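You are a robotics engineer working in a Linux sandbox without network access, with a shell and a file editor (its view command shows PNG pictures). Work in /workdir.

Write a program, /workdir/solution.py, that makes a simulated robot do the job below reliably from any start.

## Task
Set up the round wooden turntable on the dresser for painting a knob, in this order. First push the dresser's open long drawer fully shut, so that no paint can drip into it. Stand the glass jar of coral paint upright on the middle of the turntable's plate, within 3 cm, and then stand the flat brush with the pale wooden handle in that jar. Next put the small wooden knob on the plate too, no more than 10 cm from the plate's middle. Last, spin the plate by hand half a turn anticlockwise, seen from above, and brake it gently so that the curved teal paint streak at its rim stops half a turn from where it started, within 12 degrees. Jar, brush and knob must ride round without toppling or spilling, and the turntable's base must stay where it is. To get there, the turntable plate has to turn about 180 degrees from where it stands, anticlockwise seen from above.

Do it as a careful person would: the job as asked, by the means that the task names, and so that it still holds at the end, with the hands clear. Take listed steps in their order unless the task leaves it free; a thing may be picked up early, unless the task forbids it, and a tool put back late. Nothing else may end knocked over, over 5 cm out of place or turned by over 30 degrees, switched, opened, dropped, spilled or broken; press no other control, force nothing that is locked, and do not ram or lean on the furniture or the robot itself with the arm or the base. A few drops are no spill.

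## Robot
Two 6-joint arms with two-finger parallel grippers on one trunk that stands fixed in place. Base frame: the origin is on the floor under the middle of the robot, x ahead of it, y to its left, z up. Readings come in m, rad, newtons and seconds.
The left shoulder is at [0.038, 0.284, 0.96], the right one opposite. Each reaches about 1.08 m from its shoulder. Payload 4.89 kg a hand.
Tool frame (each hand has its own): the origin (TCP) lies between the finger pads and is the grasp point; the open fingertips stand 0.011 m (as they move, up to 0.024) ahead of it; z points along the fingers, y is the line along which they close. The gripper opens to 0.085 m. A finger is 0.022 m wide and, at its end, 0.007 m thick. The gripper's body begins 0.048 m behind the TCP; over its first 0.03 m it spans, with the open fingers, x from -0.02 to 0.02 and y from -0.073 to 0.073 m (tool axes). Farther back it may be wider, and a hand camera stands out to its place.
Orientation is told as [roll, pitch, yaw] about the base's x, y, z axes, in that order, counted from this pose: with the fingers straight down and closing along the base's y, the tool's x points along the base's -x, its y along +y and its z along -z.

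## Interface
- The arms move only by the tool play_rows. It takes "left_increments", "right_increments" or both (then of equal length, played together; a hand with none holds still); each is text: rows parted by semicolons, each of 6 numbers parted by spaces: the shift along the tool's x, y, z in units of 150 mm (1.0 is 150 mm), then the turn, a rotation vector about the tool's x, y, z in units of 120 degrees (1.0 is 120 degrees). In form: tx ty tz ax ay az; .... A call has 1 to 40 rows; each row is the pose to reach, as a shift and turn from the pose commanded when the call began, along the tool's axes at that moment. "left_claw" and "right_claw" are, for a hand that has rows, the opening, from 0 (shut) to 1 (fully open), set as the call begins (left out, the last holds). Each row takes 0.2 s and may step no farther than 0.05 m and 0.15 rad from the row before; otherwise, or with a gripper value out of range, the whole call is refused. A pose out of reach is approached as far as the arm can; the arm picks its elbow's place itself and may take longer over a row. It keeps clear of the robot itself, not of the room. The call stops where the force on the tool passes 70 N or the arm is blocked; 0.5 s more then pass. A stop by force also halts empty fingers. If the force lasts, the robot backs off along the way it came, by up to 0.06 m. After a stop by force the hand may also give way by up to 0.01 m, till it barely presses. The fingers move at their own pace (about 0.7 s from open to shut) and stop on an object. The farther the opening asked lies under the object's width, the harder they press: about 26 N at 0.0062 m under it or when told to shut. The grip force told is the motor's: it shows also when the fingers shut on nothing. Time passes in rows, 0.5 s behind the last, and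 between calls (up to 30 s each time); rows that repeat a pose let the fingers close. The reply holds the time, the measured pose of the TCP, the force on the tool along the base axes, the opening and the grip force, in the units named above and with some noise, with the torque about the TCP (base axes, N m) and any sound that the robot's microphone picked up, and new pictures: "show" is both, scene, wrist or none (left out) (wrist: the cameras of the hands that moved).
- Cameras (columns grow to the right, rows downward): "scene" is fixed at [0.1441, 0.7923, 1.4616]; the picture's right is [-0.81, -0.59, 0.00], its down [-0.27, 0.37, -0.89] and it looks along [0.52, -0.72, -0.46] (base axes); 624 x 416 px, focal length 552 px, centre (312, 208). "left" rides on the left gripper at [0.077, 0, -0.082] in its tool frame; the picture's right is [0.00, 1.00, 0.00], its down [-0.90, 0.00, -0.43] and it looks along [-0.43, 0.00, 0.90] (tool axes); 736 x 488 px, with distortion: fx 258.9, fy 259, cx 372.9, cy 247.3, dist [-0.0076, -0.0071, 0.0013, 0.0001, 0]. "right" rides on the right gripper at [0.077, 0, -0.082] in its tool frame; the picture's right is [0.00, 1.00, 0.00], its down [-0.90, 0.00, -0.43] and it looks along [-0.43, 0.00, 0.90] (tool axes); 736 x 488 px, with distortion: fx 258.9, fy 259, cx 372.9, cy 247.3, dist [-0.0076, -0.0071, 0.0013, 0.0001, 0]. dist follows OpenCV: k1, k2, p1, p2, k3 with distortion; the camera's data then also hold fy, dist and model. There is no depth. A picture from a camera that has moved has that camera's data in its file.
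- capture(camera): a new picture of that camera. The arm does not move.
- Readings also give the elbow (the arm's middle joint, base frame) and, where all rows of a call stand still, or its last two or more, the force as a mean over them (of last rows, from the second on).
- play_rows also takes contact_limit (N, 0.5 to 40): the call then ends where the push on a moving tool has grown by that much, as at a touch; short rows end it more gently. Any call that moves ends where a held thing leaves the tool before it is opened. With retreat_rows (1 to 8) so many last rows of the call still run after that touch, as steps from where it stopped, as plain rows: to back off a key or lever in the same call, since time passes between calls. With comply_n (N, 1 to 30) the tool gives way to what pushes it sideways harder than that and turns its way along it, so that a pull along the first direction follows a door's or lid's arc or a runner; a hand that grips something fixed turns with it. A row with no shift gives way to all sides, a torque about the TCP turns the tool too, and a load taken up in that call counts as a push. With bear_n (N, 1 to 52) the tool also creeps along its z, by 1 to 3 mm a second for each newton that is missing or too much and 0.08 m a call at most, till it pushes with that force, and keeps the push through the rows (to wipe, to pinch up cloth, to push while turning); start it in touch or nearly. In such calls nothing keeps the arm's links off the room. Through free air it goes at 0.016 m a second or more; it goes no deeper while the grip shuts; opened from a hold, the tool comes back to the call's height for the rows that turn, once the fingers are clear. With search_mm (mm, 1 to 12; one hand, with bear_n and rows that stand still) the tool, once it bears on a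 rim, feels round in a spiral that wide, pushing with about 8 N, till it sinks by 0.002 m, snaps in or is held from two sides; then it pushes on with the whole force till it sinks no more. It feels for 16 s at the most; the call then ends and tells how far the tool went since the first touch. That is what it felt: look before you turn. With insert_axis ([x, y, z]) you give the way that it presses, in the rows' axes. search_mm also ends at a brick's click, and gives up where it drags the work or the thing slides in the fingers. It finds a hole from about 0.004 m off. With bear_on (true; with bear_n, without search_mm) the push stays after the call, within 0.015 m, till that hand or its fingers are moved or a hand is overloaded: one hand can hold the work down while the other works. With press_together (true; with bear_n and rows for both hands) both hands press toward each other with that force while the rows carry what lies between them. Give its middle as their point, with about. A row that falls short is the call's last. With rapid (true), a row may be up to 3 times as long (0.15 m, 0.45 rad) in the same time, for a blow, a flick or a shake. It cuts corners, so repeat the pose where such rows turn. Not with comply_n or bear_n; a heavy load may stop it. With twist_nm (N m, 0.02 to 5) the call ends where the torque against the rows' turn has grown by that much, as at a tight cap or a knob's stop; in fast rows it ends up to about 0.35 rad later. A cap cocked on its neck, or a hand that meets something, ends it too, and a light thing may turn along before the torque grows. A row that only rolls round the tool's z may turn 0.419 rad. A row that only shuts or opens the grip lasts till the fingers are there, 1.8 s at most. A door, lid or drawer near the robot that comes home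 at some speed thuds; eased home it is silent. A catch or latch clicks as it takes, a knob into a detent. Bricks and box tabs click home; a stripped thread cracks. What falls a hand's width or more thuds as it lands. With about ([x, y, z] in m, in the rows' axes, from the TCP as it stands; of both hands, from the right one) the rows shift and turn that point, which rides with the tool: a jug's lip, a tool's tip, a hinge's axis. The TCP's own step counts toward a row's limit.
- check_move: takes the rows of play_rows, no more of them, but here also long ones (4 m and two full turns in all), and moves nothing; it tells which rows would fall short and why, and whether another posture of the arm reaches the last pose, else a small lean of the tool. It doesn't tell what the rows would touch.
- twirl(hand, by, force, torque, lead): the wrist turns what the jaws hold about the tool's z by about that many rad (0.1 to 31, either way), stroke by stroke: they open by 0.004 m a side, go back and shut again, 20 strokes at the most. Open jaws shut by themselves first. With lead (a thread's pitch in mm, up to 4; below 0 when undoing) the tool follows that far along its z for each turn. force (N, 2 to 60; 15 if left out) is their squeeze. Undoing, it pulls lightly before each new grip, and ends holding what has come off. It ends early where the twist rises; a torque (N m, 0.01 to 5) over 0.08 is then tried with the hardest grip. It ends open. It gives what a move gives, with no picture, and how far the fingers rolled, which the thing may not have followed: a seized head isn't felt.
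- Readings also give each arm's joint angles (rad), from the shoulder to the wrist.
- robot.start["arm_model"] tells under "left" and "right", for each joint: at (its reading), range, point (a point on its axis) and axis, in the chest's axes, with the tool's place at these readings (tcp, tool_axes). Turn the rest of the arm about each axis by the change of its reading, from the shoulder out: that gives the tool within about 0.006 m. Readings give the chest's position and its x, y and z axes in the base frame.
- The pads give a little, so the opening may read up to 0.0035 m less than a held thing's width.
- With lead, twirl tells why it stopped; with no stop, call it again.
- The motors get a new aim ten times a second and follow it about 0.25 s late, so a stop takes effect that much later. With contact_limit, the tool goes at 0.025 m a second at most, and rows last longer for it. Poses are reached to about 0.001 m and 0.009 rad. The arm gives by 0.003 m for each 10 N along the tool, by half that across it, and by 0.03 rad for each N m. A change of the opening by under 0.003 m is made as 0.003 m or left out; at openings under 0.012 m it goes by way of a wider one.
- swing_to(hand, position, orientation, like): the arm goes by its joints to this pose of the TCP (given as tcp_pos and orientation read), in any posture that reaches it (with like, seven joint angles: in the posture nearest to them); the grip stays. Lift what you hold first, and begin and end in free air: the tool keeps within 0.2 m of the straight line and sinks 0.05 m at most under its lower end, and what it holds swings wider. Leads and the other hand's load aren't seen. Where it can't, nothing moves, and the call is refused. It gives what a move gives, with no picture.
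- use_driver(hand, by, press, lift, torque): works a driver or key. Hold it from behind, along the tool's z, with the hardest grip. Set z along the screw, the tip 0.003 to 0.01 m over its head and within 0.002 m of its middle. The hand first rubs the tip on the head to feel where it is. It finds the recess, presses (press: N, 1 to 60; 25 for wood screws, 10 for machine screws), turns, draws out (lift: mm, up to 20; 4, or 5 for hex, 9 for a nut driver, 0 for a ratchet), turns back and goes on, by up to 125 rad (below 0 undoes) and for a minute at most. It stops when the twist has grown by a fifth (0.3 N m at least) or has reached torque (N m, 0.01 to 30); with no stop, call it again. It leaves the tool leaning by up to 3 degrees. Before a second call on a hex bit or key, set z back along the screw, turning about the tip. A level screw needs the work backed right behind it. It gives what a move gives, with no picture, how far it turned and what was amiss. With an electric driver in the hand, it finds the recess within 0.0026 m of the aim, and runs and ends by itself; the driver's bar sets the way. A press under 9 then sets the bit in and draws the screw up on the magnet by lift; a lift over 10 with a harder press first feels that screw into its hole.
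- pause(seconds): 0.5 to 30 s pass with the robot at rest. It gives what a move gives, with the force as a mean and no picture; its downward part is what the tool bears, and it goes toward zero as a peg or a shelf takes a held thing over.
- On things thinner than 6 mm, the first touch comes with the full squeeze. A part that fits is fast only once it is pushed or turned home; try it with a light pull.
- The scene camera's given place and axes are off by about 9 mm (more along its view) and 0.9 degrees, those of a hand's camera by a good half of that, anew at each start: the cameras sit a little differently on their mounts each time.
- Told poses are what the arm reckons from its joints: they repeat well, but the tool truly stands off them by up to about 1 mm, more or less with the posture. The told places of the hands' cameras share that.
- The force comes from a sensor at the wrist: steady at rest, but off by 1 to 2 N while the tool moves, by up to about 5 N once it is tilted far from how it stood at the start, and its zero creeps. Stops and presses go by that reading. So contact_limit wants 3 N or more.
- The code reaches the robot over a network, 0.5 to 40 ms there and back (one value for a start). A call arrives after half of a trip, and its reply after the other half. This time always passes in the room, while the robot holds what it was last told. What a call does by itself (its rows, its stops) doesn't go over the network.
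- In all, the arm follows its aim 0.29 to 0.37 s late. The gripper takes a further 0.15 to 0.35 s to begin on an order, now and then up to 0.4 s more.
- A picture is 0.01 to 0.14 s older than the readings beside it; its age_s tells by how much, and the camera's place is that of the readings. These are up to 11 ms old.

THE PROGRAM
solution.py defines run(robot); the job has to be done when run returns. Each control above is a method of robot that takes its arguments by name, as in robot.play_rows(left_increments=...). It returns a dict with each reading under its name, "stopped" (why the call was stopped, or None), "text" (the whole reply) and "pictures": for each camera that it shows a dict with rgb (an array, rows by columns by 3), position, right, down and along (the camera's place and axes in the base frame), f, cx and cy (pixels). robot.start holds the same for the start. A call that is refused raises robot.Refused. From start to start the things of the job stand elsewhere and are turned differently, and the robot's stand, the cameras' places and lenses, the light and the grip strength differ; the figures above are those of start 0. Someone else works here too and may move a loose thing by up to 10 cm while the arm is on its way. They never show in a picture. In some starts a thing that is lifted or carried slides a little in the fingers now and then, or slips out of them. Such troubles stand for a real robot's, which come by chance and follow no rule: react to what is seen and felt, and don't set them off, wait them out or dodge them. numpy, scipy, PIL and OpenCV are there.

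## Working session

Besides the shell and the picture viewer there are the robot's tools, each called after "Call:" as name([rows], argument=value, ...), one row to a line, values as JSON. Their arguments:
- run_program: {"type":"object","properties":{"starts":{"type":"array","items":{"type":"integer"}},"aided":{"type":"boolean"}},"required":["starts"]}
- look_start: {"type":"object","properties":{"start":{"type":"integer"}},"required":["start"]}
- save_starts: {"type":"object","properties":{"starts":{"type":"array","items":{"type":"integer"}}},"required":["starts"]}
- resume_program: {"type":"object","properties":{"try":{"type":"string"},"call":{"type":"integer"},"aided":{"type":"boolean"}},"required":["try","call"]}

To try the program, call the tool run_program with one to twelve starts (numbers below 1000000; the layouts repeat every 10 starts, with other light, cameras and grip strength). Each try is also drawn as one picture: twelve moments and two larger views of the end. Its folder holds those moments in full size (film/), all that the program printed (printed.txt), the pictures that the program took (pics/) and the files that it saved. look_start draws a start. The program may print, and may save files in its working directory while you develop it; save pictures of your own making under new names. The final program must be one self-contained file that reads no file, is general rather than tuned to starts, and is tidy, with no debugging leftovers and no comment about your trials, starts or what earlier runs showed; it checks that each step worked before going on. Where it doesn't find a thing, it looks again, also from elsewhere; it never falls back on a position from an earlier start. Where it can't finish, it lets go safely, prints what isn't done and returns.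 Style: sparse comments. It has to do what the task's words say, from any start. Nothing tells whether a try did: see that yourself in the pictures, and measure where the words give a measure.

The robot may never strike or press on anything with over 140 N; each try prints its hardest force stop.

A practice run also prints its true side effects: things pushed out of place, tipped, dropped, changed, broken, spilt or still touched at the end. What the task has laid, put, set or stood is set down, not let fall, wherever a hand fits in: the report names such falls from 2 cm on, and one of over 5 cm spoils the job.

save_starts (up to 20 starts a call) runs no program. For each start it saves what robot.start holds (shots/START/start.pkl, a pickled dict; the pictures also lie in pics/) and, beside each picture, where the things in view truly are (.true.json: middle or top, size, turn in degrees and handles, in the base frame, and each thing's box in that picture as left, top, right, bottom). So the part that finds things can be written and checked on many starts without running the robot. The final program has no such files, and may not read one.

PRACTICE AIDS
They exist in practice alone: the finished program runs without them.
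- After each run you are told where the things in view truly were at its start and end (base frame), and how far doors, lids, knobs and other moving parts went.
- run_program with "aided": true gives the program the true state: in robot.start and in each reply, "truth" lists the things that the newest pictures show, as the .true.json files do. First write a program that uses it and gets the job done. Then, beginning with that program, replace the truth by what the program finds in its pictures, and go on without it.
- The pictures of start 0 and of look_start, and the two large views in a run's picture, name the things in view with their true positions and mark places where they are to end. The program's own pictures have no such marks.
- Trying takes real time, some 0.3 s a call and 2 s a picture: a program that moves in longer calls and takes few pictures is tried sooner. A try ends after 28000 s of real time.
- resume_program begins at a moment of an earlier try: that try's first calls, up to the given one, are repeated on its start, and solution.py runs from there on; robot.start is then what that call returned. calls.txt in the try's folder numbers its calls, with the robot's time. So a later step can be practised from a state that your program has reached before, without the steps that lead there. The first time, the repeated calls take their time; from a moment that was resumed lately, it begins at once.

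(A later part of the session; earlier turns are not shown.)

```bash
cd /workdir/dev; ls -la; wc -l p*.py x_debug.py; cat build.py
```

```text
total 176
drwxr-xr-x 2 agent agent  4096 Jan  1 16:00 .
drwxr-xr-x 8 agent agent  4096 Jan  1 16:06 ..
-rw-r--r-- 1 agent agent   467 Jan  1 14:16 build.py
-rw-r--r-- 1 agent agent   507 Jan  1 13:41 e1.py
-rw-r--r-- 1 agent agent  3750 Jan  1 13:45 e2.py
-rw-r--r-- 1 agent agent  3621 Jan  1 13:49 e3.py
-rw-r--r-- 1 agent agent   564 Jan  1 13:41 mont.py
-rw-r--r-- 1 agent agent  5638 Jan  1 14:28 p1_base.py
-rw-r--r-- 1 agent agent  9413 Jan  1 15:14 p2_cam.py
-rw-r--r-- 1 agent agent 22824 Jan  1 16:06 p3_see.py
-rw-r--r-- 1 agent agent 11202 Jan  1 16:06 p4_plan.py
-rw-r--r-- 1 agent agent  5794 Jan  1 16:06 p5_grip.py
-rw-r--r-- 1 agent agent 24361 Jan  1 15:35 p6_job.py
-rw-r--r-- 1 agent agent   229 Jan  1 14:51 t1.py
-rw-r--r-- 1 agent agent  1171 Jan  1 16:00 t5.py
-rw-r--r-- 1 agent agent  1263 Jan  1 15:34 t6.py
-rw-r--r-- 1 agent agent  1661 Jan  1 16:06 t7.py
-rw-r--r-- 1 agent agent   664 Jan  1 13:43 t_cal.py
-rw-r--r-- 1 agent agent  2122 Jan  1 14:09 t_col.py
-rw-r--r-- 1 agent agent  1988 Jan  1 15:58 t_common.py
-rw-r--r-- 1 agent agent  1089 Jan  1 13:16 t_kin.py
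-rw-r--r-- 1 agent agent  2055 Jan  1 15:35 t_mc.py
-rw-r--r-- 1 agent agent   279 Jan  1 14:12 t_o.py
-rw-r--r-- 1 agent agent  2233 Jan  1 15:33 t_plan.py
-rw-r--r-- 1 agent agent   887 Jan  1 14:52 t_see.py
-rwxr-xr-x 1 agent agent   540 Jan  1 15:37 tr.sh
-rw-r--r-- 1 agent agent  2631 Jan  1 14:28 x_debug.py
-rw-r--r-- 1 agent agent  3212 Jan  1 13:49 x_hand.py
  171 p1_base.py
  210 p2_cam.py
  432 p3_see.py
  248 p4_plan.py
  113 p5_grip.py
  484 p6_job.py
   48 x_debug.py
 1706 total
import glob,sys,re
src=''.join(open(f).read() for f in sorted(glob.glob('/workdir/dev/p[1-9]_*.py')))
if 'final' in sys.argv:
    src=''.join(l for l in src.splitlines(True) if not re.match(r'\s*if DEBUG',l))
    assert 'DEBUG' not in src and 'LOG' not in src
else:
    src+=open('/workdir/dev/x_debug.py').read()
    for a in sys.argv[1:]: src+=open(a).read()
compile(src,'s','exec')
open('/workdir/solution.py','w').write(src); print(len(src.splitlines()),'lines')
```

```bash
cd /workdir/dev; cat p1*.py p2*.py
```

```text
import collections
import contextlib
import functools
import itertools
import math

import cv2
import numpy as np
from scipy import ndimage
from scipy.optimize import least_squares
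from scipy.spatial import cKDTree
from scipy.spatial.distance import cdist
from scipy.spatial.transform import Rotation

HANDS = ("left", "right")
X, Y, Z = np.eye(3)
FINGERS_DOWN = np.diag([-1.0, 1.0, -1.0])
deg = math.radians


class Trouble(Exception):
    """A step that could not be done."""


# ---------------------------------------------------------------- geometry

def unit(v):
    v = np.asarray(v, float)
    return v / np.linalg.norm(v)


def wrap(a):
    return (a + math.pi) % (2 * math.pi) - math.pi


def heading(a):
    return np.array([math.cos(a), math.sin(a), 0.0])


def bearing(v):
    return math.atan2(v[1], v[0])


def cross(a, b):
    return np.array([a[1] * b[2] - a[2] * b[1], a[2] * b[0] - a[0] * b[2], a[0] * b[1] - a[1] * b[0]])


def turn(axis, angle):
    return cv2.Rodrigues(np.asarray(axis, float) * angle)[0]


def rotvec(R):
    return Rotation.from_matrix(R).as_rotvec()


def pose(R=np.eye(3), p=(0, 0, 0)):
    T = np.eye(4)
    T[:3, :3], T[:3, 3] = R, p
    return T


def inverse(T):
    return pose(T[:3, :3].T, -T[:3, :3].T @ T[:3, 3])


def apply(T, points):
    return np.asarray(points) @ T[:3, :3].T + T[:3, 3]


def shifted(T, by):
    return pose(T[:3, :3], T[:3, 3] + by)


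def tool(p, yaw=0.0, tilt=0.0, roll=0.0):
    """Tool pose whose fingers lean by tilt from straight down toward the heading yaw."""
    return pose(turn(Z, yaw) @ turn(Y, -tilt) @ FINGERS_DOWN @ turn(Z, roll), p)


def gap(A, B):
    return np.linalg.norm(B[:3, 3] - A[:3, 3]), np.linalg.norm(rotvec(A[:3, :3].T @ B[:3, :3]))


def blend(A, B, s):
    R = A[:3, :3] @ turn(rotvec(A[:3, :3].T @ B[:3, :3]), s)
    return pose(R, A[:3, 3] + s * (B[:3, 3] - A[:3, 3]))


def resample(path, step, step_turn, ease=False, count=None):
    """Poses along a polyline of poses, without its first one."""
    spans = [max(d / step, a / step_turn, 1e-9) for d, a in (gap(A, B) for A, B in zip(path, path[1:]))]
    marks = np.concatenate([[0], np.cumsum(spans)])
    count = count or max(1, math.ceil(marks[-1] * (1.5 if ease else 1)))
    s = np.arange(1, count + 1) / count
    if ease:
        s = s * s * (3 - 2 * s)
    out = []
    for at in s * marks[-1]:
        i = min(np.searchsorted(marks, at, "right") - 1, len(spans) - 1)
        out.append(blend(path[i], path[i + 1], (at - marks[i]) / spans[i]))
    return out


def angle_about(axis, a, b):
    return math.atan2(axis @ cross(a, b), a @ b - (axis @ a) * (axis @ b))


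# ---------------------------------------------------------------- arm model

class Arm:
    """Kinematics of a six-joint arm whose second to fourth axes are parallel."""

    REAL = [0, 1, 3, 4, 5, 6]

    def __init__(self, model, chest):
        self.rest = np.array(model["at"])[self.REAL]
        self.low, self.high = np.array(model["range"])[self.REAL].T
        self.point = apply(chest, np.array(model["point"])[self.REAL])
        self.axis = np.array([unit(chest[:3, :3] @ model["axis"][i]) for i in self.REAL])
        axes = Rotation.from_matrix(np.array(model["tool_axes"]).T).as_matrix()
        self.tcp = chest @ pose(axes, model["tcp"])
        self.base = self.point[0]
        z = self.tcp[:3, 2]
        self.hand_length = (self.tcp[:3, 3] - self.point[4]) @ z
        self.wrist = self.tcp[:3, 3] - self.hand_length * z

    def frames(self, q):
        """Displacement of each link from the model's posture."""
        out, T = [], np.eye(4)
        for a, p, d in zip(self.axis, self.point, q - self.rest):
            R = turn(a, d)
            T = T @ pose(R, p - R @ p)
            out.append(T)
        return out

    def forward(self, q):
        return self.frames(q)[-1] @ self.tcp

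    def solve(self, T, like):
        """Joint angles for pose T in the posture of like, or None."""
        a, p, n = self.axis, self.point, self.axis[1]
        wrist = T[:3, 3] - self.hand_length * T[:3, 2] - self.base
        side = (self.wrist - self.base) @ n
        if math.hypot(*wrist[:2]) < abs(side) + 0.05:
            return None
        d = np.zeros(6)
        ahead = cross(n, Z)
        d[0] = a[0][2] * wrap(bearing(wrist) - math.asin(side / math.hypot(*wrist[:2])) - bearing(ahead))
        undo = turn(a[0], -d[0])
        R, wrist = undo @ T[:3, :3], undo @ wrist + self.base
        across = cross(n, R[:, 2])
        if np.linalg.norm(across) < 0.02:
            return None
        across = unit(across) * np.sign(cross(n, self.tcp[:3, 2]) @ a[4]) * np.sign(like[4] * self.rest[4])
        total = angle_about(n, a[4], across)
        R = turn(n, -total) @ R
        d[4] = angle_about(a[4], self.tcp[:3, 2], R[:, 2])
        d[5] = angle_about(a[5], self.tcp[:3, 0], turn(a[4], -d[4]) @ R[:, 0])
        flat = lambda v: v - (v @ n) * n
        upper, fore = flat(p[2] - p[1]), flat(p[3] - p[2])
        goal = flat(wrist - turn(n, total) @ (self.wrist - p[3]) - p[1])
        c = (goal @ goal - upper @ upper - fore @ fore) / (2 * math.sqrt((upper @ upper) * (fore @ fore)))
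        if abs(c) > 1:
            return None
        bent = angle_about(n, upper, fore)
        d[2] = math.copysign(math.acos(c), bent) - bent
        d[1] = angle_about(n, upper + turn(n, d[2]) @ fore, goal)
        d[3] = (total - d[1] - d[2]) * np.sign(a[3] @ n)
        d[2] *= np.sign(a[2] @ n)
        middle = (self.low + self.high) / 2
        q = middle + wrap(self.rest + d - middle)
        return q if np.all(q > self.low + 0.05) and np.all(q < self.high - 0.05) else None


# ---------------------------------------------------------------- cameras

CAMERA = pose(np.array([[0, 1, 0], [-0.9028, 0, -0.43], [-0.43, 0, 0.9028]]).T, (0.077, 0, -0.081))


def tip_ahead(opening):
    return 0.024 - 0.013 * (max(opening, 0) / 0.085) ** 2.7


class Grid:
    """A raster on a level plane: rows run along x, columns along y."""

    def __init__(self, middle, half, cell):
        half = np.broadcast_to(half, 2)
        self.cell = cell
        self.corner = np.asarray(middle[:2], float) - half
        self.shape = tuple(np.round(2 * half / cell).astype(int) + 1)
        self.xy = self.place(np.moveaxis(np.indices(self.shape), 0, -1))

    def place(self, index):
        return self.corner + np.asarray(index) * self.cell

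    def index(self, xy):
        return (np.asarray(xy)[..., :2] - self.corner) / self.cell

    def points(self, z):
        return np.dstack([self.xy, np.full(self.shape, z)])

    def distance(self, p):
        return np.linalg.norm(self.xy - np.asarray(p)[:2], axis=-1)


class View:
    """A hand camera's picture. mounts holds each camera's correction to its told place."""

    def __init__(self, hand, picture, mounts, opening=0.085):
        self.hand, self.mounts, self.opening = hand, mounts, opening
        self.rgb = np.asarray(picture["rgb"], np.float32)
        axes = np.array([picture["right"], picture["down"], picture["along"]]).T
        self.told = pose(Rotation.from_matrix(axes).as_matrix(), picture["position"])
        self.f = np.array([picture["f"], picture.get("fy", picture["f"])])
        self.centre = np.array([picture["cx"], picture["cy"]])
        self.dist = np.array(picture.get("dist", np.zeros(5)), float)
        self.classes = None

    @property
    def place(self):
        return self.told @ self.mounts[self.hand]

    @property
    def eye(self):
        return self.place[:3, 3]

    def clear(self):
        """Mask of the pixels that don't show the camera's own gripper."""
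        near = np.zeros(self.rgb.shape[:2], np.uint8)
        y = self.opening / 2
        boxes = [(0.014, s * (y - 0.003), s * (y + 0.018), -0.03, tip_ahead(self.opening) + 0.004) for s in (-1, 1)]
        boxes += [(0.022, s * min(y, 0.01), s * (y + 0.045), -0.075, -0.018) for s in (-1, 1)]
        boxes += [(0.04, -0.04, 0.04, -0.085, -0.064)]
        for x, y0, y1, z0, z1 in boxes:
            corners = list(itertools.product((-x, x), (y0, y1), (z0, z1)))
            cv2.fillConvexPoly(near, self.hull(apply(inverse(CAMERA @ self.mounts[self.hand]), corners)), 1)
        warm, yellow, light = colours(blur(self.rgb, 1))
        drab = (warm + yellow < 0.25) | (light < 3.9)
        return cv2.dilate(near & drab, np.ones((5, 5))) == 0

    def hull(self, own):
        """Rough outline in pixels of points given in the camera's own axes."""
        uv = own[:, :2] / np.maximum(own[:, 2:], 0.003) * self.f + self.centre
        return cv2.convexHull(np.round(np.clip(uv, -20000, 20000)).astype(np.int32))

    def project(self, points):
        c = apply(inverse(self.place), points)
        depth = np.maximum(c[..., 2], 1e-6)
        x, y = np.clip(c[..., 0] / depth, -2, 2), np.clip(c[..., 1] / depth, -2, 2)
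        k1, k2, p1, p2, k3 = self.dist
        r = x * x + y * y
        u = x * k + 2 * p1 * x * y + p2 * (r + 2 * x * x)
        v = y * k + 2 * p2 * x * y + p1 * (r + 2 * y * y)
        uv = np.stack([u, v], -1) * self.f + self.centre
        return np.where(((depth > 0.01) & (r < 3.9))[..., None], uv, -1000.0)

    def directions(self, uv):
        """Lines of sight in the camera's own axes."""
        K = np.array([[self.f[0], 0, self.centre[0]], [0, self.f[1], self.centre[1]], [0, 0, 1]])
        n = cv2.undistortPoints(np.asarray(uv, float).reshape(-1, 1, 2), K, self.dist)[:, 0]
        return np.column_stack([n, np.ones(len(n))])

    def on_plane(self, uv, z):
        rays = self.directions(uv) @ self.place[:3, :3].T
        return self.eye + rays * ((z - self.eye[2]) / rays[:, 2])[:, None]

    def sample(self, points, image=None):
        """Picture values at an array of points, and which of the points are in sight."""
        points = np.asarray(points)
        uv = self.project(points).astype(np.float32)
        uv = uv if points.ndim == 3 else uv.reshape(1, -1, 2)
        image = self.rgb if image is None else image
        values = cv2.remap(image, uv, None, cv2.INTER_LINEAR, borderMode=cv2.BORDER_REPLICATE)
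        seen = cv2.remap(self.clear.astype(np.uint8), uv, None, cv2.INTER_NEAREST) > 0
        return values.reshape(points.shape[:-1] + image.shape[2:]), seen.reshape(points.shape[:-1])


def blur(image, sigma):
    return cv2.GaussianBlur(np.asarray(image, np.float32), (0, 0), sigma)


def colours(rgb):
    """Log ratios red/green and green/blue, and log brightness."""
    r, g, b = np.moveaxis(np.log(rgb + 6.0), -1, 0)
    return r - g, g - b, (r + g) / 2


def yellowness(rgb):
    warm, yellow, _ = colours(rgb)
    return (yellow > 0.75) & (warm > -0.05) & (warm < 0.6)


def peak(score):
    """Sub-cell place of the highest score, or None if it lies on the border."""
    i, j = np.unravel_index(np.argmax(score), score.shape)
    if not (0 < i < score.shape[0] - 1 and 0 < j < score.shape[1] - 1):
        return None
    s = score[i - 1:i + 2, j - 1:j + 2].astype(float)
    slope = np.array([s[2, 1] - s[0, 1], s[1, 2] - s[1, 0]]) / 2
    mixed = (s[2, 2] + s[0, 0] - s[0, 2] - s[2, 0]) / 4
    curve = -np.array([[s[2, 1] + s[0, 1] - 2 * s[1, 1], mixed], [mixed, s[1, 2] + s[1, 0] - 2 * s[1, 1]]])
    if np.linalg.eigvalsh(curve)[0] < 1e-3:
        return None
    return np.array([i, j]) + np.clip(np.linalg.solve(curve, slope), -1, 1), curve


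def rough_height(views):
    """Height at which the pictures of the yellow top agree best."""
    grid = Grid((0.85, 0), (0.45, 0.75), 0.006)
    soft = [blur(v.rgb, 1.5) for v in views]
    costs = {}
    for z in np.arange(0.70, 1.03, 0.01):
        maps = []
        for v, image in zip(views, soft):
            rgb, seen = v.sample(grid.points(z), image)
            maps.append(np.where(seen, yellowness(rgb), np.nan))
        count, votes = np.isfinite(maps).sum(0), np.nansum(maps, 0)
        costs[z] = (votes * (count - votes)).sum() / max((votes * (count - 1)).sum(), 1)
    return min(costs, key=costs.get)


def match_grain(views, z, cell, reach):
    """Patches of the top's grain found in two pictures: (view, view, pixel, pixel, weight)."""
    grid, half = Grid((0.85, 0), (0.45, 0.75), cell), 14
    points, maps = grid.points(z), []
    for v in views:
        rgb, seen = v.sample(points)
        away = points - v.eye
        coarse = (away * away).sum(-1) / (v.f[0] * np.maximum(-away[..., 2], 0.01))
        wood = blur(yellowness(blur(rgb, 1.5)) & seen & (coarse < 0.004), half / 2) > 0.95
        light = colours(rgb)[2]
        maps.append((blur(light, 0.0012 / cell) - blur(light, 0.008 / cell), wood))
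    found, far = [], half + reach
    for (a, (A, wood_a)), (b, (B, wood_b)) in itertools.combinations(enumerate(maps), 2):
        shared = (wood_a & wood_b)[far:-far:half, far:-far:half]
        spots = np.argwhere(shared) * half + far
        here, there, weights = [], [], []
        for i, j in spots[::max(1, len(spots) // 50)]:
            score = cv2.matchTemplate(B[i - far:i + far + 1, j - far:j + far + 1],
                                      A[i - half:i + half + 1, j - half:j + half + 1], cv2.TM_CCOEFF_NORMED)
            best = peak(score) if score.max() > 0.7 else None
            if best is not None:
                here.append([*grid.place((i, j)), z])
                there.append([*grid.place(best[0] - reach + (i, j)), z])
                weights.append(np.linalg.cholesky(best[1] / np.trace(best[1])).T)
        if len(here) >= 4:
            va, vb = views[a], views[b]
            found.append((a, b, va.directions(va.project(here)), vb.directions(vb.project(there)), np.array(weights)))
    return found


def calibrate(views, mounts):
    """Fit both cameras' mounts and the top's height to the grain seen from several poses."""
    x = np.zeros(13)
    x[12] = rough_height(views)
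    nudge = lambda v: pose(turn(v[3:6], 1.0), v[:3])

    def residuals(x, matches, scale):
        fix = dict(zip(HANDS, (nudge(x[:6]), nudge(x[6:12]))))
        places = [v.told @ fix[v.hand] for v in views]

        def spot(k, rays):
            rays = rays @ places[k][:3, :3].T
            return places[k][:2, 3] + rays[:, :2] * ((x[12] - places[k][2, 3]) / rays[:, 2:])

        out = [np.einsum("nij,nj->ni", w, spot(a, ra) - spot(b, rb)).ravel() / scale for a, b, ra, rb, w in matches]
        return np.concatenate(out + [x[:12] / 0.02])

    for cell, reach, scale in ((0.003, 11, 0.002), (0.002, 5, 0.0007), (0.0014, 4, 0.0004)):
        matches = match_grain(views, x[12], cell, reach)
        if sum(len(m[2]) for m in matches) < 100:
            return None
        fit = least_squares(residuals, x, args=(matches, scale), loss="cauchy", x_scale=0.005)
        x = fit.x
        mounts.update(zip(HANDS, (nudge(x[:6]), nudge(x[6:12]))))
        if DEBUG: print('   cal', len(fit.fun) // 2, np.round(np.median(abs(fit.fun)) * scale * 1000, 2), np.round(x * 1000, 1))
    for v in views:
        del v.clear
    return x[12] + 0.0008 if np.median(abs(fit.fun)) < 1.5 else None
```

```bash
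cd /workdir/dev; cat p3_see.py
```

```text
# ---------------------------------------------------------------- finding things

PLATE_RADIUS, PLATE_RISE, PLATE_THICK = 0.150, 0.036, 0.016
JAR_RADIUS, JAR_HEIGHT, JAR_FLOOR = 0.042, 0.085, 0.007
KNOB_HEIGHT, KNOB_TIPPED = 0.030, deg(72)
BRUSH_HALF, BRUSH_THICK = 0.107, 0.016


def round_shape(*levels, count=24):
    return np.array([r * heading(a) + [0, 0, z] for r, z in levels
                     for a in np.arange(count) * 2 * math.pi / count])


def flat_shape(*stations):
    """Stations along x, each with its half width and half thickness."""
    return np.array([(x, w * c, t * s) for x, w, t in stations
                     for c, s in ((1, .3), (.7, 1), (-.7, 1), (-1, .3), (-1, -.3), (-.7, -1), (.7, -1), (1, -.3))])


# Convex parts with their colours. Jar and knob have their origin at the foot, the brush in its
# middle with x toward the bristles.
PLATE = [(round_shape((PLATE_RADIUS, -PLATE_THICK), (PLATE_RADIUS - 0.001, 0), count=60), "tan")]
JAR = [(round_shape((0.0355, 0), (0.040, 0.007), (0.0405, JAR_HEIGHT - 0.001), count=36), "coral")]
KNOB = [(round_shape((0.007, 0.012), (0.0168, 0.0205), (0.0168, 0.022), (0.0143, 0.0272), (0.006, 0.0297)), "tan"),
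        (round_shape((0.010, 0), (0.010, 0.002), (0.0065, 0.007), count=16), "tan")]
BRUSH = [(flat_shape((-0.107, .004, .003), (-0.097, .010, .005), (-0.055, .013, .007), (-0.008, .0105, .006)), "tan"),
         (flat_shape((-0.007, .0105, .006), (0.019, .017, .007)), "tan"),
         (flat_shape((0.021, .018, .007), (0.061, .018, .007)), "drab"),
         (flat_shape((0.063, .018, .006), (0.105, .0205, .005)), "drab")]
SHAPES = {"jar": JAR, "knob": KNOB, "brush": BRUSH}
POINTS = {name: np.vstack([points for points, _ in shape]) for name, shape in SHAPES.items()}
# The knob stands, stands on its head or lies on its side: yaw and tilt of its axis.
KNOB_ATTITUDES = [(0, 0), (0, math.pi), *((deg(a), KNOB_TIPPED) for a in range(0, 360, 30))]


def resting(name, R, spot):
    """Pose with rotation R in which a thing rests with its middle over the spot."""
    points = POINTS[name]
    middle = R[:, 2] * (points[:, 2].min() + points[:, 2].max()) / 2
    return pose(R, spot - (*middle[:2], (points @ R[2]).min()))


def spot_under(name, T):
    points = POINTS[name]
    middle = apply(T, Z * (points[:, 2].min() + points[:, 2].max()) / 2)
    return np.array([*middle[:2], apply(T, points)[:, 2].min()])


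def ramp(x, zero, one):
    return np.clip((x - zero) / (one - zero), 0, 1)


def classes(view):
    """How far each pixel belongs to each colour class, from 0 to 1."""
    if view.classes is None:
        rgb = blur(view.rgb, 0.6)
        warm, yellow, light = colours(rgb)
        wood = yellowness(rgb)
        if wood.mean() > 0.01:
            warm = warm - np.clip(np.median(warm[wood]) - 0.25, -0.1, 0.1)
        light = light - (np.median(light[wood]) if wood.mean() > 0.01 else np.percentile(light, 75))
        lit, top = ramp(light, -1.0, -0.65), ramp(yellow, 0.50, 0.74)
        red = ramp(warm - 0.35 * yellow, 0.17, 0.30)
        coral = red * ramp(light, -1.5, -1.1)
        view.classes = {
            "yellow": top * (1 - red),
            "coral": cv2.morphologyEx(coral, cv2.MORPH_CLOSE, np.ones((5, 5))),
            "tan": (1 - top) * ramp(yellow, 0.08, 0.18) * ramp(warm, 0.0, 0.08) * (1 - red) * lit,
            "grey": ramp(yellow, 0.35, 0.15) * ramp(warm, 0.18, 0.08) * lit,
            "dark": ramp(light, -0.45, -0.8) * (1 - top),
            "shade": ramp(light, -0.35, -0.7),
            "teal": ramp(warm, -0.1, -0.4) * ramp(light, -1.5, -1.1),
        }
        view.classes["drab"] = np.minimum(view.classes["grey"] + view.classes["dark"], 1 - view.classes["teal"])
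    return view.classes


def unhidden(view, covers):
    """Mask of the pixels behind neither the gripper nor one of the given point sets."""
    mask = view.clear.astype(np.uint8)
    for points in covers:
        cv2.fillConvexPoly(mask, view.hull(apply(inverse(view.place), points)), 0)
    return cv2.erode(mask, np.ones((3, 3))).astype(np.float32)


def layers(views, points, images, covers=()):
    """Each picture's values at the points, and their weights. Surfaces seen at a low angle look pale and count less."""
    values, weights = [], []
    for v, image in zip(views, images):
        both, seen = v.sample(points, np.dstack([image, unhidden(v, covers)]).astype(np.float32))
        away = v.eye - points
        values.append(both[..., 0])
        weights.append(both[..., 1] * seen * ramp(away[..., 2] / np.linalg.norm(away, axis=-1), 0.3, 0.55))
    return np.array(values), np.array(weights, np.float32)


def chart(views, points, colour, covers=()):
    """A colour's evidence (-1 to 1) at the points, and how many pictures see each."""
    values, weights = layers(views, points, [2 * classes(v)[colour] - 1 for v in views], covers)
    return (values * weights).sum(0) / np.maximum(weights.sum(0), 0.4), weights.sum(0)


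def ring_mean(image, cell, inner, outer):
    n = int(outer / cell) + 1
    r = np.hypot(*np.mgrid[-n:n + 1, -n:n + 1]) * cell
    kernel = ((r >= inner) & (r <= outer)).astype(np.float32)
    return cv2.filter2D(image, -1, kernel / kernel.sum(), borderType=cv2.BORDER_CONSTANT)


def best_cell(grid, score):
    at = np.unravel_index(np.argmax(score), score.shape)
    return grid.place(at), score[at]


class Silhouette:
    """Scores poses of a shape by the colour evidence that its outline encloses in some pictures."""

    def __init__(self, shape, views, covers=()):
        self.shape, self.sums = shape, []
        for v in views:
            known = unhidden(v, covers)
            sums = {}
            for colour in {c for _, c in shape}:
                both = np.dstack([(2 * classes(v)[colour] - 1) * known, known])
                sums[colour] = np.cumsum(np.pad(both, ((1, 1), (1, 1), (0, 0))), 1)
            self.sums.append((v, sums))

    def enclosed(self, T, pictures=None):
        """For each part the sums of evidence, of pixels in sight and of all pixels (Green's theorem)."""
        total = np.zeros((len(self.shape), 3))
        for view, sums in pictures or self.sums:
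            for part, (points, colour) in zip(total, self.shape):
                a = cv2.convexHull(view.project(apply(T, points)).astype(np.float32))[:, 0]
                if a.min() < -999:
                    part[2] += 1000
                    continue
                edge = np.roll(a, -1, 0) - a
                n = int(np.clip(np.abs(edge[:, 1]).max() / 2, 2, 30))
                at = a[:, None] + edge[:, None] * ((np.arange(n) + 0.5) / n)[:, None]
                values = cv2.remap(sums[colour], (at + (0.5, 1)).astype(np.float32), None, cv2.INTER_LINEAR,
                                   borderMode=cv2.BORDER_REPLICATE)
                part += edge[:, 1] @ np.dstack([values, at[..., 0]]).mean(1)
        return total

    def fit(self, place, steps, rounds=5):
        """Pattern search over the arguments of place. Gives the pose, and for each part its mean
        evidence and its share in sight."""
        steps, x = np.array(steps, float), np.zeros(len(steps))
        moves = np.eye(len(x))
        moves = [*moves, *(a + s * b for a, b in itertools.combinations(moves, 2) for s in (1, -1))]
        shares = [s[1] / max(s[2], 1) for s in (self.enclosed(place(*x), [p]).sum(0) for p in self.sums)]
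        pictures = [p for p, share in zip(self.sums, shares) if share >= 0.8 * max(shares)]
        best = self.enclosed(place(*x), pictures)
        for _ in range(rounds):
            for _ in range(12):
                before = best
                for move in (s * m * steps for m in moves for s in (1, -1)):
                    trial = self.enclosed(place(*(x + move)), pictures)
                    if trial[:, 0].sum() > best[:, 0].sum():
                        x, best = x + move, trial
                if best is before:
                    break
            steps /= 2
        return place(*x), best[:, 0] / np.maximum(best[:, 1], 1), best[:, 1] / np.maximum(best[:, 2], 1)


class Outline(Silhouette):
    """Scores poses of a shape by the steps in brightness that run along its outline."""

    def __init__(self, shape, views, covers, near):
        self.shape, self.sums = shape, []
        for v in views:
            sigma = max(1.0, 0.0007 * v.f[0] / np.linalg.norm(v.eye - near))
            down, right = np.gradient(blur(colours(v.rgb)[2] + 0.2 * classes(v)["tan"], sigma) * sigma)
            self.sums.append((v, np.dstack([right, down, unhidden(v, covers)]).astype(np.float32)))

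    def enclosed(self, T, pictures=None):
        total = np.zeros((len(self.shape), 3))
        for view, slopes in pictures or self.sums:
            hulls = [cv2.convexHull(view.project(apply(T, p)).astype(np.float32))[:, 0] for p, _ in self.shape]
            if min(a.min() for a in hulls) < -999:
                total[:, 2] += 1000
                continue
            for part, a in zip(total, hulls):
                edge = np.roll(a, -1, 0) - a
                at, length = a + edge / 2, np.linalg.norm(edge, axis=1)
                right, down, known = cv2.remap(slopes, at[None], None, cv2.INTER_LINEAR)[0].T
                across, along = np.abs(right * edge[:, 1] - down * edge[:, 0]), np.abs(right * edge[:, 0] + down * edge[:, 1])
                bare = np.array([all(b is a or cv2.pointPolygonTest(b, tuple(p), False) < 0 for b in hulls) for p in at.tolist()])
                fits = (across - along) / (np.hypot(right, down) + 0.008) - 0.2 * length
                part += (bare * known @ fits, bare * known @ length, bare @ length)
        return total


class Top:
    """The dresser's top: frame has its origin at the middle of the front edge, x toward the wall."""

    def __init__(self, frame, depth, width):
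        self.frame, self.depth, self.width = frame, depth, width
        self.z = frame[2, 3]
        self.middle = apply(frame, [depth / 2, 0, 0])

    def inset(self, points):
        """How far points lie within the top's edges."""
        p = (np.asarray(points)[..., :2] - self.frame[:2, 3]) @ self.frame[:2, :2]
        return np.minimum(np.minimum(p[..., 0], self.depth - p[..., 0]), self.width / 2 - np.abs(p[..., 1]))

    def grid(self, cell):
        return Grid(self.middle, np.abs(self.frame[:2, :2]) @ [self.depth / 2, self.width / 2] + 0.03, cell)


def find_top(views, z):
    """The top is the rectangle that is yellow in every picture, but for the things on it."""
    grid = Grid((0.85, 0), (0.5, 0.8), 0.003)
    values, weights = layers(views, grid.points(z), [classes(v)["yellow"] for v in views])
    agreed = blur(np.where(weights > 0.8, values, 1).min(0) * (weights.max(0) > 0.8), 0.7)
    labels, _ = ndimage.label(ndimage.binary_opening(agreed > 0.5, np.ones((5, 5))))
    xy = grid.xy[np.isin(labels, np.flatnonzero(np.bincount(labels.ravel())[1:] > 1000) + 1)]
    if len(xy) < 10000:
        return None

    def edge(ends):
        crowds = (np.abs(ends[:, None] - ends) < 0.003)
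        crowd = crowds[np.argmax(crowds.sum(1))]
        return ends[crowd].mean(), crowd.sum()

    def sides(angle):
        p, out = xy @ turn(Z, angle)[:2, :2], []
        for axis in (0, 1):
            bands = np.round(p[:, 1 - axis] / 0.012).astype(int)
            bands, index = bands - bands.min() + 1, np.unique(bands - bands.min() + 1)
            out += [edge(np.array(end(p[:, axis], bands, index))) for end in (ndimage.minimum, ndimage.maximum)]
        return np.array(out)

    angle = max(np.radians(np.arange(-12, 12.1, 1)), key=lambda a: sides(a)[:, 1].sum())
    angles = angle + np.radians(np.arange(-1, 1.1, 0.2))
    support = np.array([sides(a)[:, 1].sum() for a in angles])
    angle = angles[support > 0.95 * support.max()].mean()
    front, back, right, left = sides(angle)[:, 0] + (-0.001, 0.002, -0.002, 0.002)
    R = turn(Z, angle)
    return Top(pose(R, R @ [front, (left + right) / 2, z]), back - front, left - right)


def find_drawer(views, top):
    """Upper inner edge of an open drawer's front, as (x, z) in the top's frame, or None."""
    xs, zs, ys = np.arange(-0.36, 0.06, 0.004), np.arange(-0.60, -0.08, 0.005), np.linspace(-0.3, 0.3, 21)
    x, z, y = np.meshgrid(xs, zs, ys, indexing="ij")
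    points = apply(top.frame, np.stack([x, y, z], -1)).reshape(len(xs), -1, 3)
    total, count = 0, 0
    for v in views:
        values, seen = v.sample(points, np.dstack([classes(v)["yellow"], classes(v)["shade"]]))
        values, seen = values.reshape(x.shape + (2,)), seen.reshape(x.shape)
        mean = (values * seen[..., None]).sum(2) / np.maximum(seen.sum(2), 1)[..., None]
        contrast = mean[..., 0] * (1 - mean[..., 1]) - mean[..., 1]
        step = (sum(np.roll(contrast, k, 0) - np.roll(contrast, -k, 0) for k in (1, 2)) / 4).clip(0)
        step *= (seen.mean(2) > 0.3) & (np.roll(mean[..., 1], -2, 0) > 0.4)
        step[:2] = step[-2:] = 0
        total, count = total + step, count + (step > 0.3)
    i, k = np.unravel_index(np.argmax(total), total.shape)
    return np.array([xs[i], zs[k]]) if count[i, k] >= 2 else None


def find_plate(views, top):
    grid, z = top.grid(0.004), top.z + PLATE_RISE
    xy, _ = best_cell(grid, ring_mean(chart(views, grid.points(z), "tan")[0], grid.cell, 0.09, PLATE_RADIUS))
    T, quality, share = Silhouette(PLATE, views).fit(lambda x, y: pose(p=[*(xy + (x, y)), z]), (0.004, 0.004))
    return T[:3, 3] if quality[0] > 0.5 and share[0] > 0.35 else None


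def spot_jar(views, grid, z, allowed, covers):
    """Rough pose of the jar standing at height z within the allowed cells, and a score."""
    levels = [ring_mean(chart(views, grid.points(z + h), "coral", covers)[0], grid.cell, 0, 0.036) for h in (0.01, 0.04, 0.07)]
    xy, score = best_cell(grid, np.where(allowed, np.mean(levels, 0), -1))
    return pose(p=[*xy, z]), score


def spot_knob(views, grid, z, allowed, covers):
    head = ring_mean(chart(views, grid.points(z + 0.024), "tan", covers)[0], grid.cell, 0, 0.014)
    wood, count = chart(views, grid.points(z + 0.018), "yellow", covers)
    wood, known = wood * allowed, (count > 0.4) * allowed.astype(np.float32)
    around = ring_mean(wood, grid.cell, 0.025, 0.035) / np.maximum(ring_mean(known, grid.cell, 0.025, 0.035), 0.4)
    xy, score = best_cell(grid, np.where(allowed, np.minimum(head, around) + 0.1 * (head + around), -1))
    return pose(p=[*xy, z]), score - 0.3


def spot_brush(views, grid, z, allowed, covers):
    z += BRUSH_THICK / 2
    parts = {"tan": BRUSH[:2], "grey": BRUSH[2:3], "dark": BRUSH[3:]}
    charts = {c: chart(views, grid.points(z + 0.003), c, covers)[0] for c in parts}
    n, finds = int(BRUSH_HALF / grid.cell) + 3, []
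    for yaw in np.radians(np.arange(0, 360, 5)):
        score = 0
        for colour, evidence in charts.items():
            kernel = np.zeros((2 * n + 1, 2 * n + 1), np.float32)
            for points, _ in parts[colour]:
                corners = (points @ turn(Z, yaw).T)[:, [1, 0]] / grid.cell + n
                cv2.fillConvexPoly(kernel, cv2.convexHull(np.round(corners).astype(np.int32)), 1)
            score = score + cv2.filter2D(evidence, -1, kernel / (3 * kernel.sum()), borderType=cv2.BORDER_CONSTANT)
        xy, score = best_cell(grid, np.where(allowed, score, -1))
        finds.append((pose(turn(Z, yaw), [*xy, z]), score))
    return max(finds, key=lambda f: f[1])


def fit_jar(rough, views, covers):
    """Pose of the jar near its rough pose, or None where it isn't there."""
    T, quality, share = Silhouette(JAR, views, covers).fit(lambda x, y: shifted(rough, (x, y, 0)), (0.003, 0.003))
    if DEBUG: print("   fit jar", quality, share)
    return T if quality[0] > 0.65 and share[0] > 0.5 else None


def propped_brush(middle, yaw, plate):
    """Pose of the brush that lies on the plate, or from its rim down to the top."""
    along = np.linspace(-BRUSH_HALF, BRUSH_HALF, 109)
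    over = along[np.linalg.norm((middle + along[:, None] * heading(yaw) - plate)[:, :2], axis=1) < PLATE_RADIUS]
    rim = min(over, key=abs, default=BRUSH_HALF)
    slope = PLATE_RISE / (rim + math.copysign(BRUSH_HALF, rim)) if abs(rim) > 0.001 else 0.0
    return pose(turn(Z, yaw) @ turn(Y, -math.asin(slope)), [*middle[:2], plate[2] + BRUSH_THICK / 2 - slope * rim])


def fit_brush(rough, views, covers, plate):
    """Pose of the lying brush near its rough pose, or None where it isn't there."""
    def place(x, y, a):
        T = rough @ pose(turn(Z, a), (x, y, 0))
        return propped_brush(T[:3, 3], bearing(T[:3, 0]), plate) if rough[2, 3] > plate[2] - 0.02 else T

    T, quality, share = Silhouette(BRUSH, views, covers).fit(place, (0.003, 0.003, 0.03))
    if DEBUG: print("   fit brush", quality, share)
    return T if quality[0] > 0.5 and share[0] > 0.4 and np.all((quality[2:] > 0.3) | (share[2:] < 0.5)) else None


def knob_pose(middle, yaw, tilt):
    """Pose of the knob that rests with its middle over a point, its head tilted toward yaw."""
    return resting("knob", turn(Z, yaw) @ turn(Y, tilt), middle)


def fit_knob(spots, views, covers, attitudes=KNOB_ATTITUDES):
    """Pose of the knob near one of the spots, in one of the attitudes (yaw and tilt), or None."""
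    outline, colour = Outline(KNOB, views, covers, spots[0]), Silhouette(KNOB[:1], views, covers)
    offsets = [np.array([x, y, 0]) for x, y in itertools.product(np.linspace(-0.006, 0.006, 5), repeat=2)]
    support = lambda T: outline.enclosed(T)[:, 0].sum()
    tries = [max(((spot + by, *attitude) for by in offsets), key=lambda t: support(knob_pose(*t)))
             for spot in spots for attitude in attitudes]
    fits = [outline.fit(lambda x, y, a: knob_pose(middle + (x, y, 0), yaw + a * math.sin(tilt), tilt), (0.0015, 0.0015, 0.15), 3)
            for middle, yaw, tilt in sorted(tries, key=lambda t: -support(knob_pose(*t)))[:5]]
    T, quality, share = max(fits, key=lambda f: support(f[0]))
    tan, known, _ = colour.enclosed(T)[0]
    if DEBUG: print("   fit knob", quality, share, tan / max(known, 1), [(round(math.degrees(math.acos(f[0][2, 2]))), round(support(f[0]))) for f in fits])
    return T if quality[0] > 0.15 and share[0] > 0.55 and tan > 0.3 * known else None


def knob_spots_on_plate(views, plate, covers):
    """The knob has the plate's colour and shows only by its shading."""
    grid, reliefs, spots = Grid(plate, PLATE_RADIUS, 0.002), [], []
    for v in views:
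        warm, yellow, light = colours(blur(v.rgb, 0.8))
        plain = cv2.erode(((np.abs(yellow - 0.35) < 0.25) & (np.abs(warm - 0.25) < 0.2)).astype(np.uint8), np.ones((5, 5)))
        reliefs.append(np.minimum(np.abs(light - blur(light, 3)) / 0.04, 1) * plain)
    values, weights = layers(views, grid.points(plate[2] + 0.017), reliefs, covers)
    over_knob = lambda image: ring_mean(image.sum(0), grid.cell, 0, 0.019)
    score = over_knob(values * weights) / np.maximum(over_knob(weights), 0.7) * (grid.distance(plate) < PLATE_RADIUS - 0.005)
    for _ in range(4):
        xy, _ = best_cell(grid, score)
        spots.append(np.array([*xy, plate[2]]))
        score *= grid.distance(xy) > 0.015
    return spots


def find_clutter(views, top, covers):
    """Balls that fill what else lies on the top."""
    grid = top.grid(0.004)
    wood, count = chart(views, grid.points(top.z + 0.008), "yellow", covers)
    taken = ndimage.binary_opening((wood < -0.2) & (count > 1.5) & (top.inset(grid.xy) > 0.012), np.ones((3, 3)))
    labels, _ = ndimage.label(taken)
    taken &= (np.bincount(labels.ravel()) * grid.cell ** 2 > 0.0025)[labels]
    radius = np.minimum(ndimage.distance_transform_edt(ndimage.binary_fill_holes(taken)) * grid.cell, 0.022)
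    return np.dstack([grid.points(top.z + 0.012), radius])[::3, ::3][radius[::3, ::3] > 0]


def leaning_brush(jar, azimuth, lean):
    """Pose of the brush with its tip on the jar's floor and its underside on the rim."""
    R = turn(Z, azimuth + math.pi) @ turn(Y, math.pi / 2 - lean)
    out = 0.027 - (JAR_HEIGHT - JAR_FLOOR) * math.tan(lean)
    tip = jar + heading(azimuth) * max(out, -0.028) + Z * (JAR_FLOOR + 0.005 * math.sin(lean))
    return pose(R, tip - BRUSH_HALF * R[:, 0])


def find_brush_in_jar(views, jar, covers):
    """The brush takes on the paint's colour when it is dipped."""
    shape = Silhouette([(BRUSH[0][0], "coral")], views, covers)
    tries = itertools.product(np.radians(np.arange(0, 360, 6)), np.radians(np.arange(6, 42, 4)))
    a, lean = max(tries, key=lambda t: shape.enclosed(leaning_brush(jar, *t))[0, 0])
    T, quality, share = shape.fit(lambda da, dl, x, y: shifted(leaning_brush(jar, a + da, lean + dl), (x, y, 0)),
                                  (0.05, 0.03, 0.002, 0.002), 3)
    if DEBUG: print("   brush in jar", math.degrees(a), math.degrees(lean), T[:3, 3], quality, share)
    return T if quality[0] > 0.3 and share[0] > 0.3 and is_standing_brush(T) else None


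def is_standing_brush(place):
    return place[2, 0] < -0.5


def find_in_hand(name, tcp, held, views, covers):
    """Pose of a thing that may have slid and turned between the pads since it was gripped, or None."""
    pads, shape = pose(p=(0, 0, 0.014)), Silhouette(SHAPES[name], views, covers)
    place = lambda x, z, a: tcp @ pads @ pose(turn(Y, a), (x, 0, z)) @ inverse(held @ pads)
    tries = itertools.product((0, -0.012, 0.012), (0, -0.012, 0.012), np.radians(np.arange(-60, 61, 4)))
    first = max(tries, key=lambda t: shape.enclosed(place(*t))[:, 0].sum())
    T, quality, share = shape.fit(lambda *by: place(*np.add(first, by)), (0.004, 0.004, 0.04), 4)
    if DEBUG: print("   in hand", first, quality, share)
    return T if quality[-1] > 0.3 and share[-1] > 0.4 else None


def paint_marks(views, plate, covers=()):
    """The teal marks on the plate by radius and angle, and which of those cells are in sight."""
    radii, angles = np.arange(0.05, 0.146, 0.003), np.radians(np.arange(360))
    points = plate + radii[:, None, None] * np.array([heading(a) for a in angles])
    values, weights = layers(views, points, [classes(v)["teal"] for v in views], covers)
    weights *= 1 - layers(views, points, [classes(v)["dark"] for v in views])[0]
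    return blur((values * weights).sum(0) / np.maximum(weights.sum(0), 0.5), 1.0), (weights.sum(0) > 0.5).astype(float)


def turned_since(before, now):
    """Angle by which the marks have turned, or None where they don't match."""
    (a, seen_a), (b, seen_b) = before, now
    slide = lambda p, q: np.fft.irfft(np.conj(np.fft.rfft(p)) * np.fft.rfft(q)).sum(0)
    score = slide(a, b) / np.sqrt(np.maximum(slide(a * a, seen_b), 0.15 * (a * a).sum() + 1)
                                  * np.maximum(slide(seen_a, b * b), 1))
    best = np.argmax(score)
    if DEBUG: print("   marks", best, score[best], np.roll(score, -best)[15:-15].max())
    return deg(best) if score[best] > 0.6 else None
```

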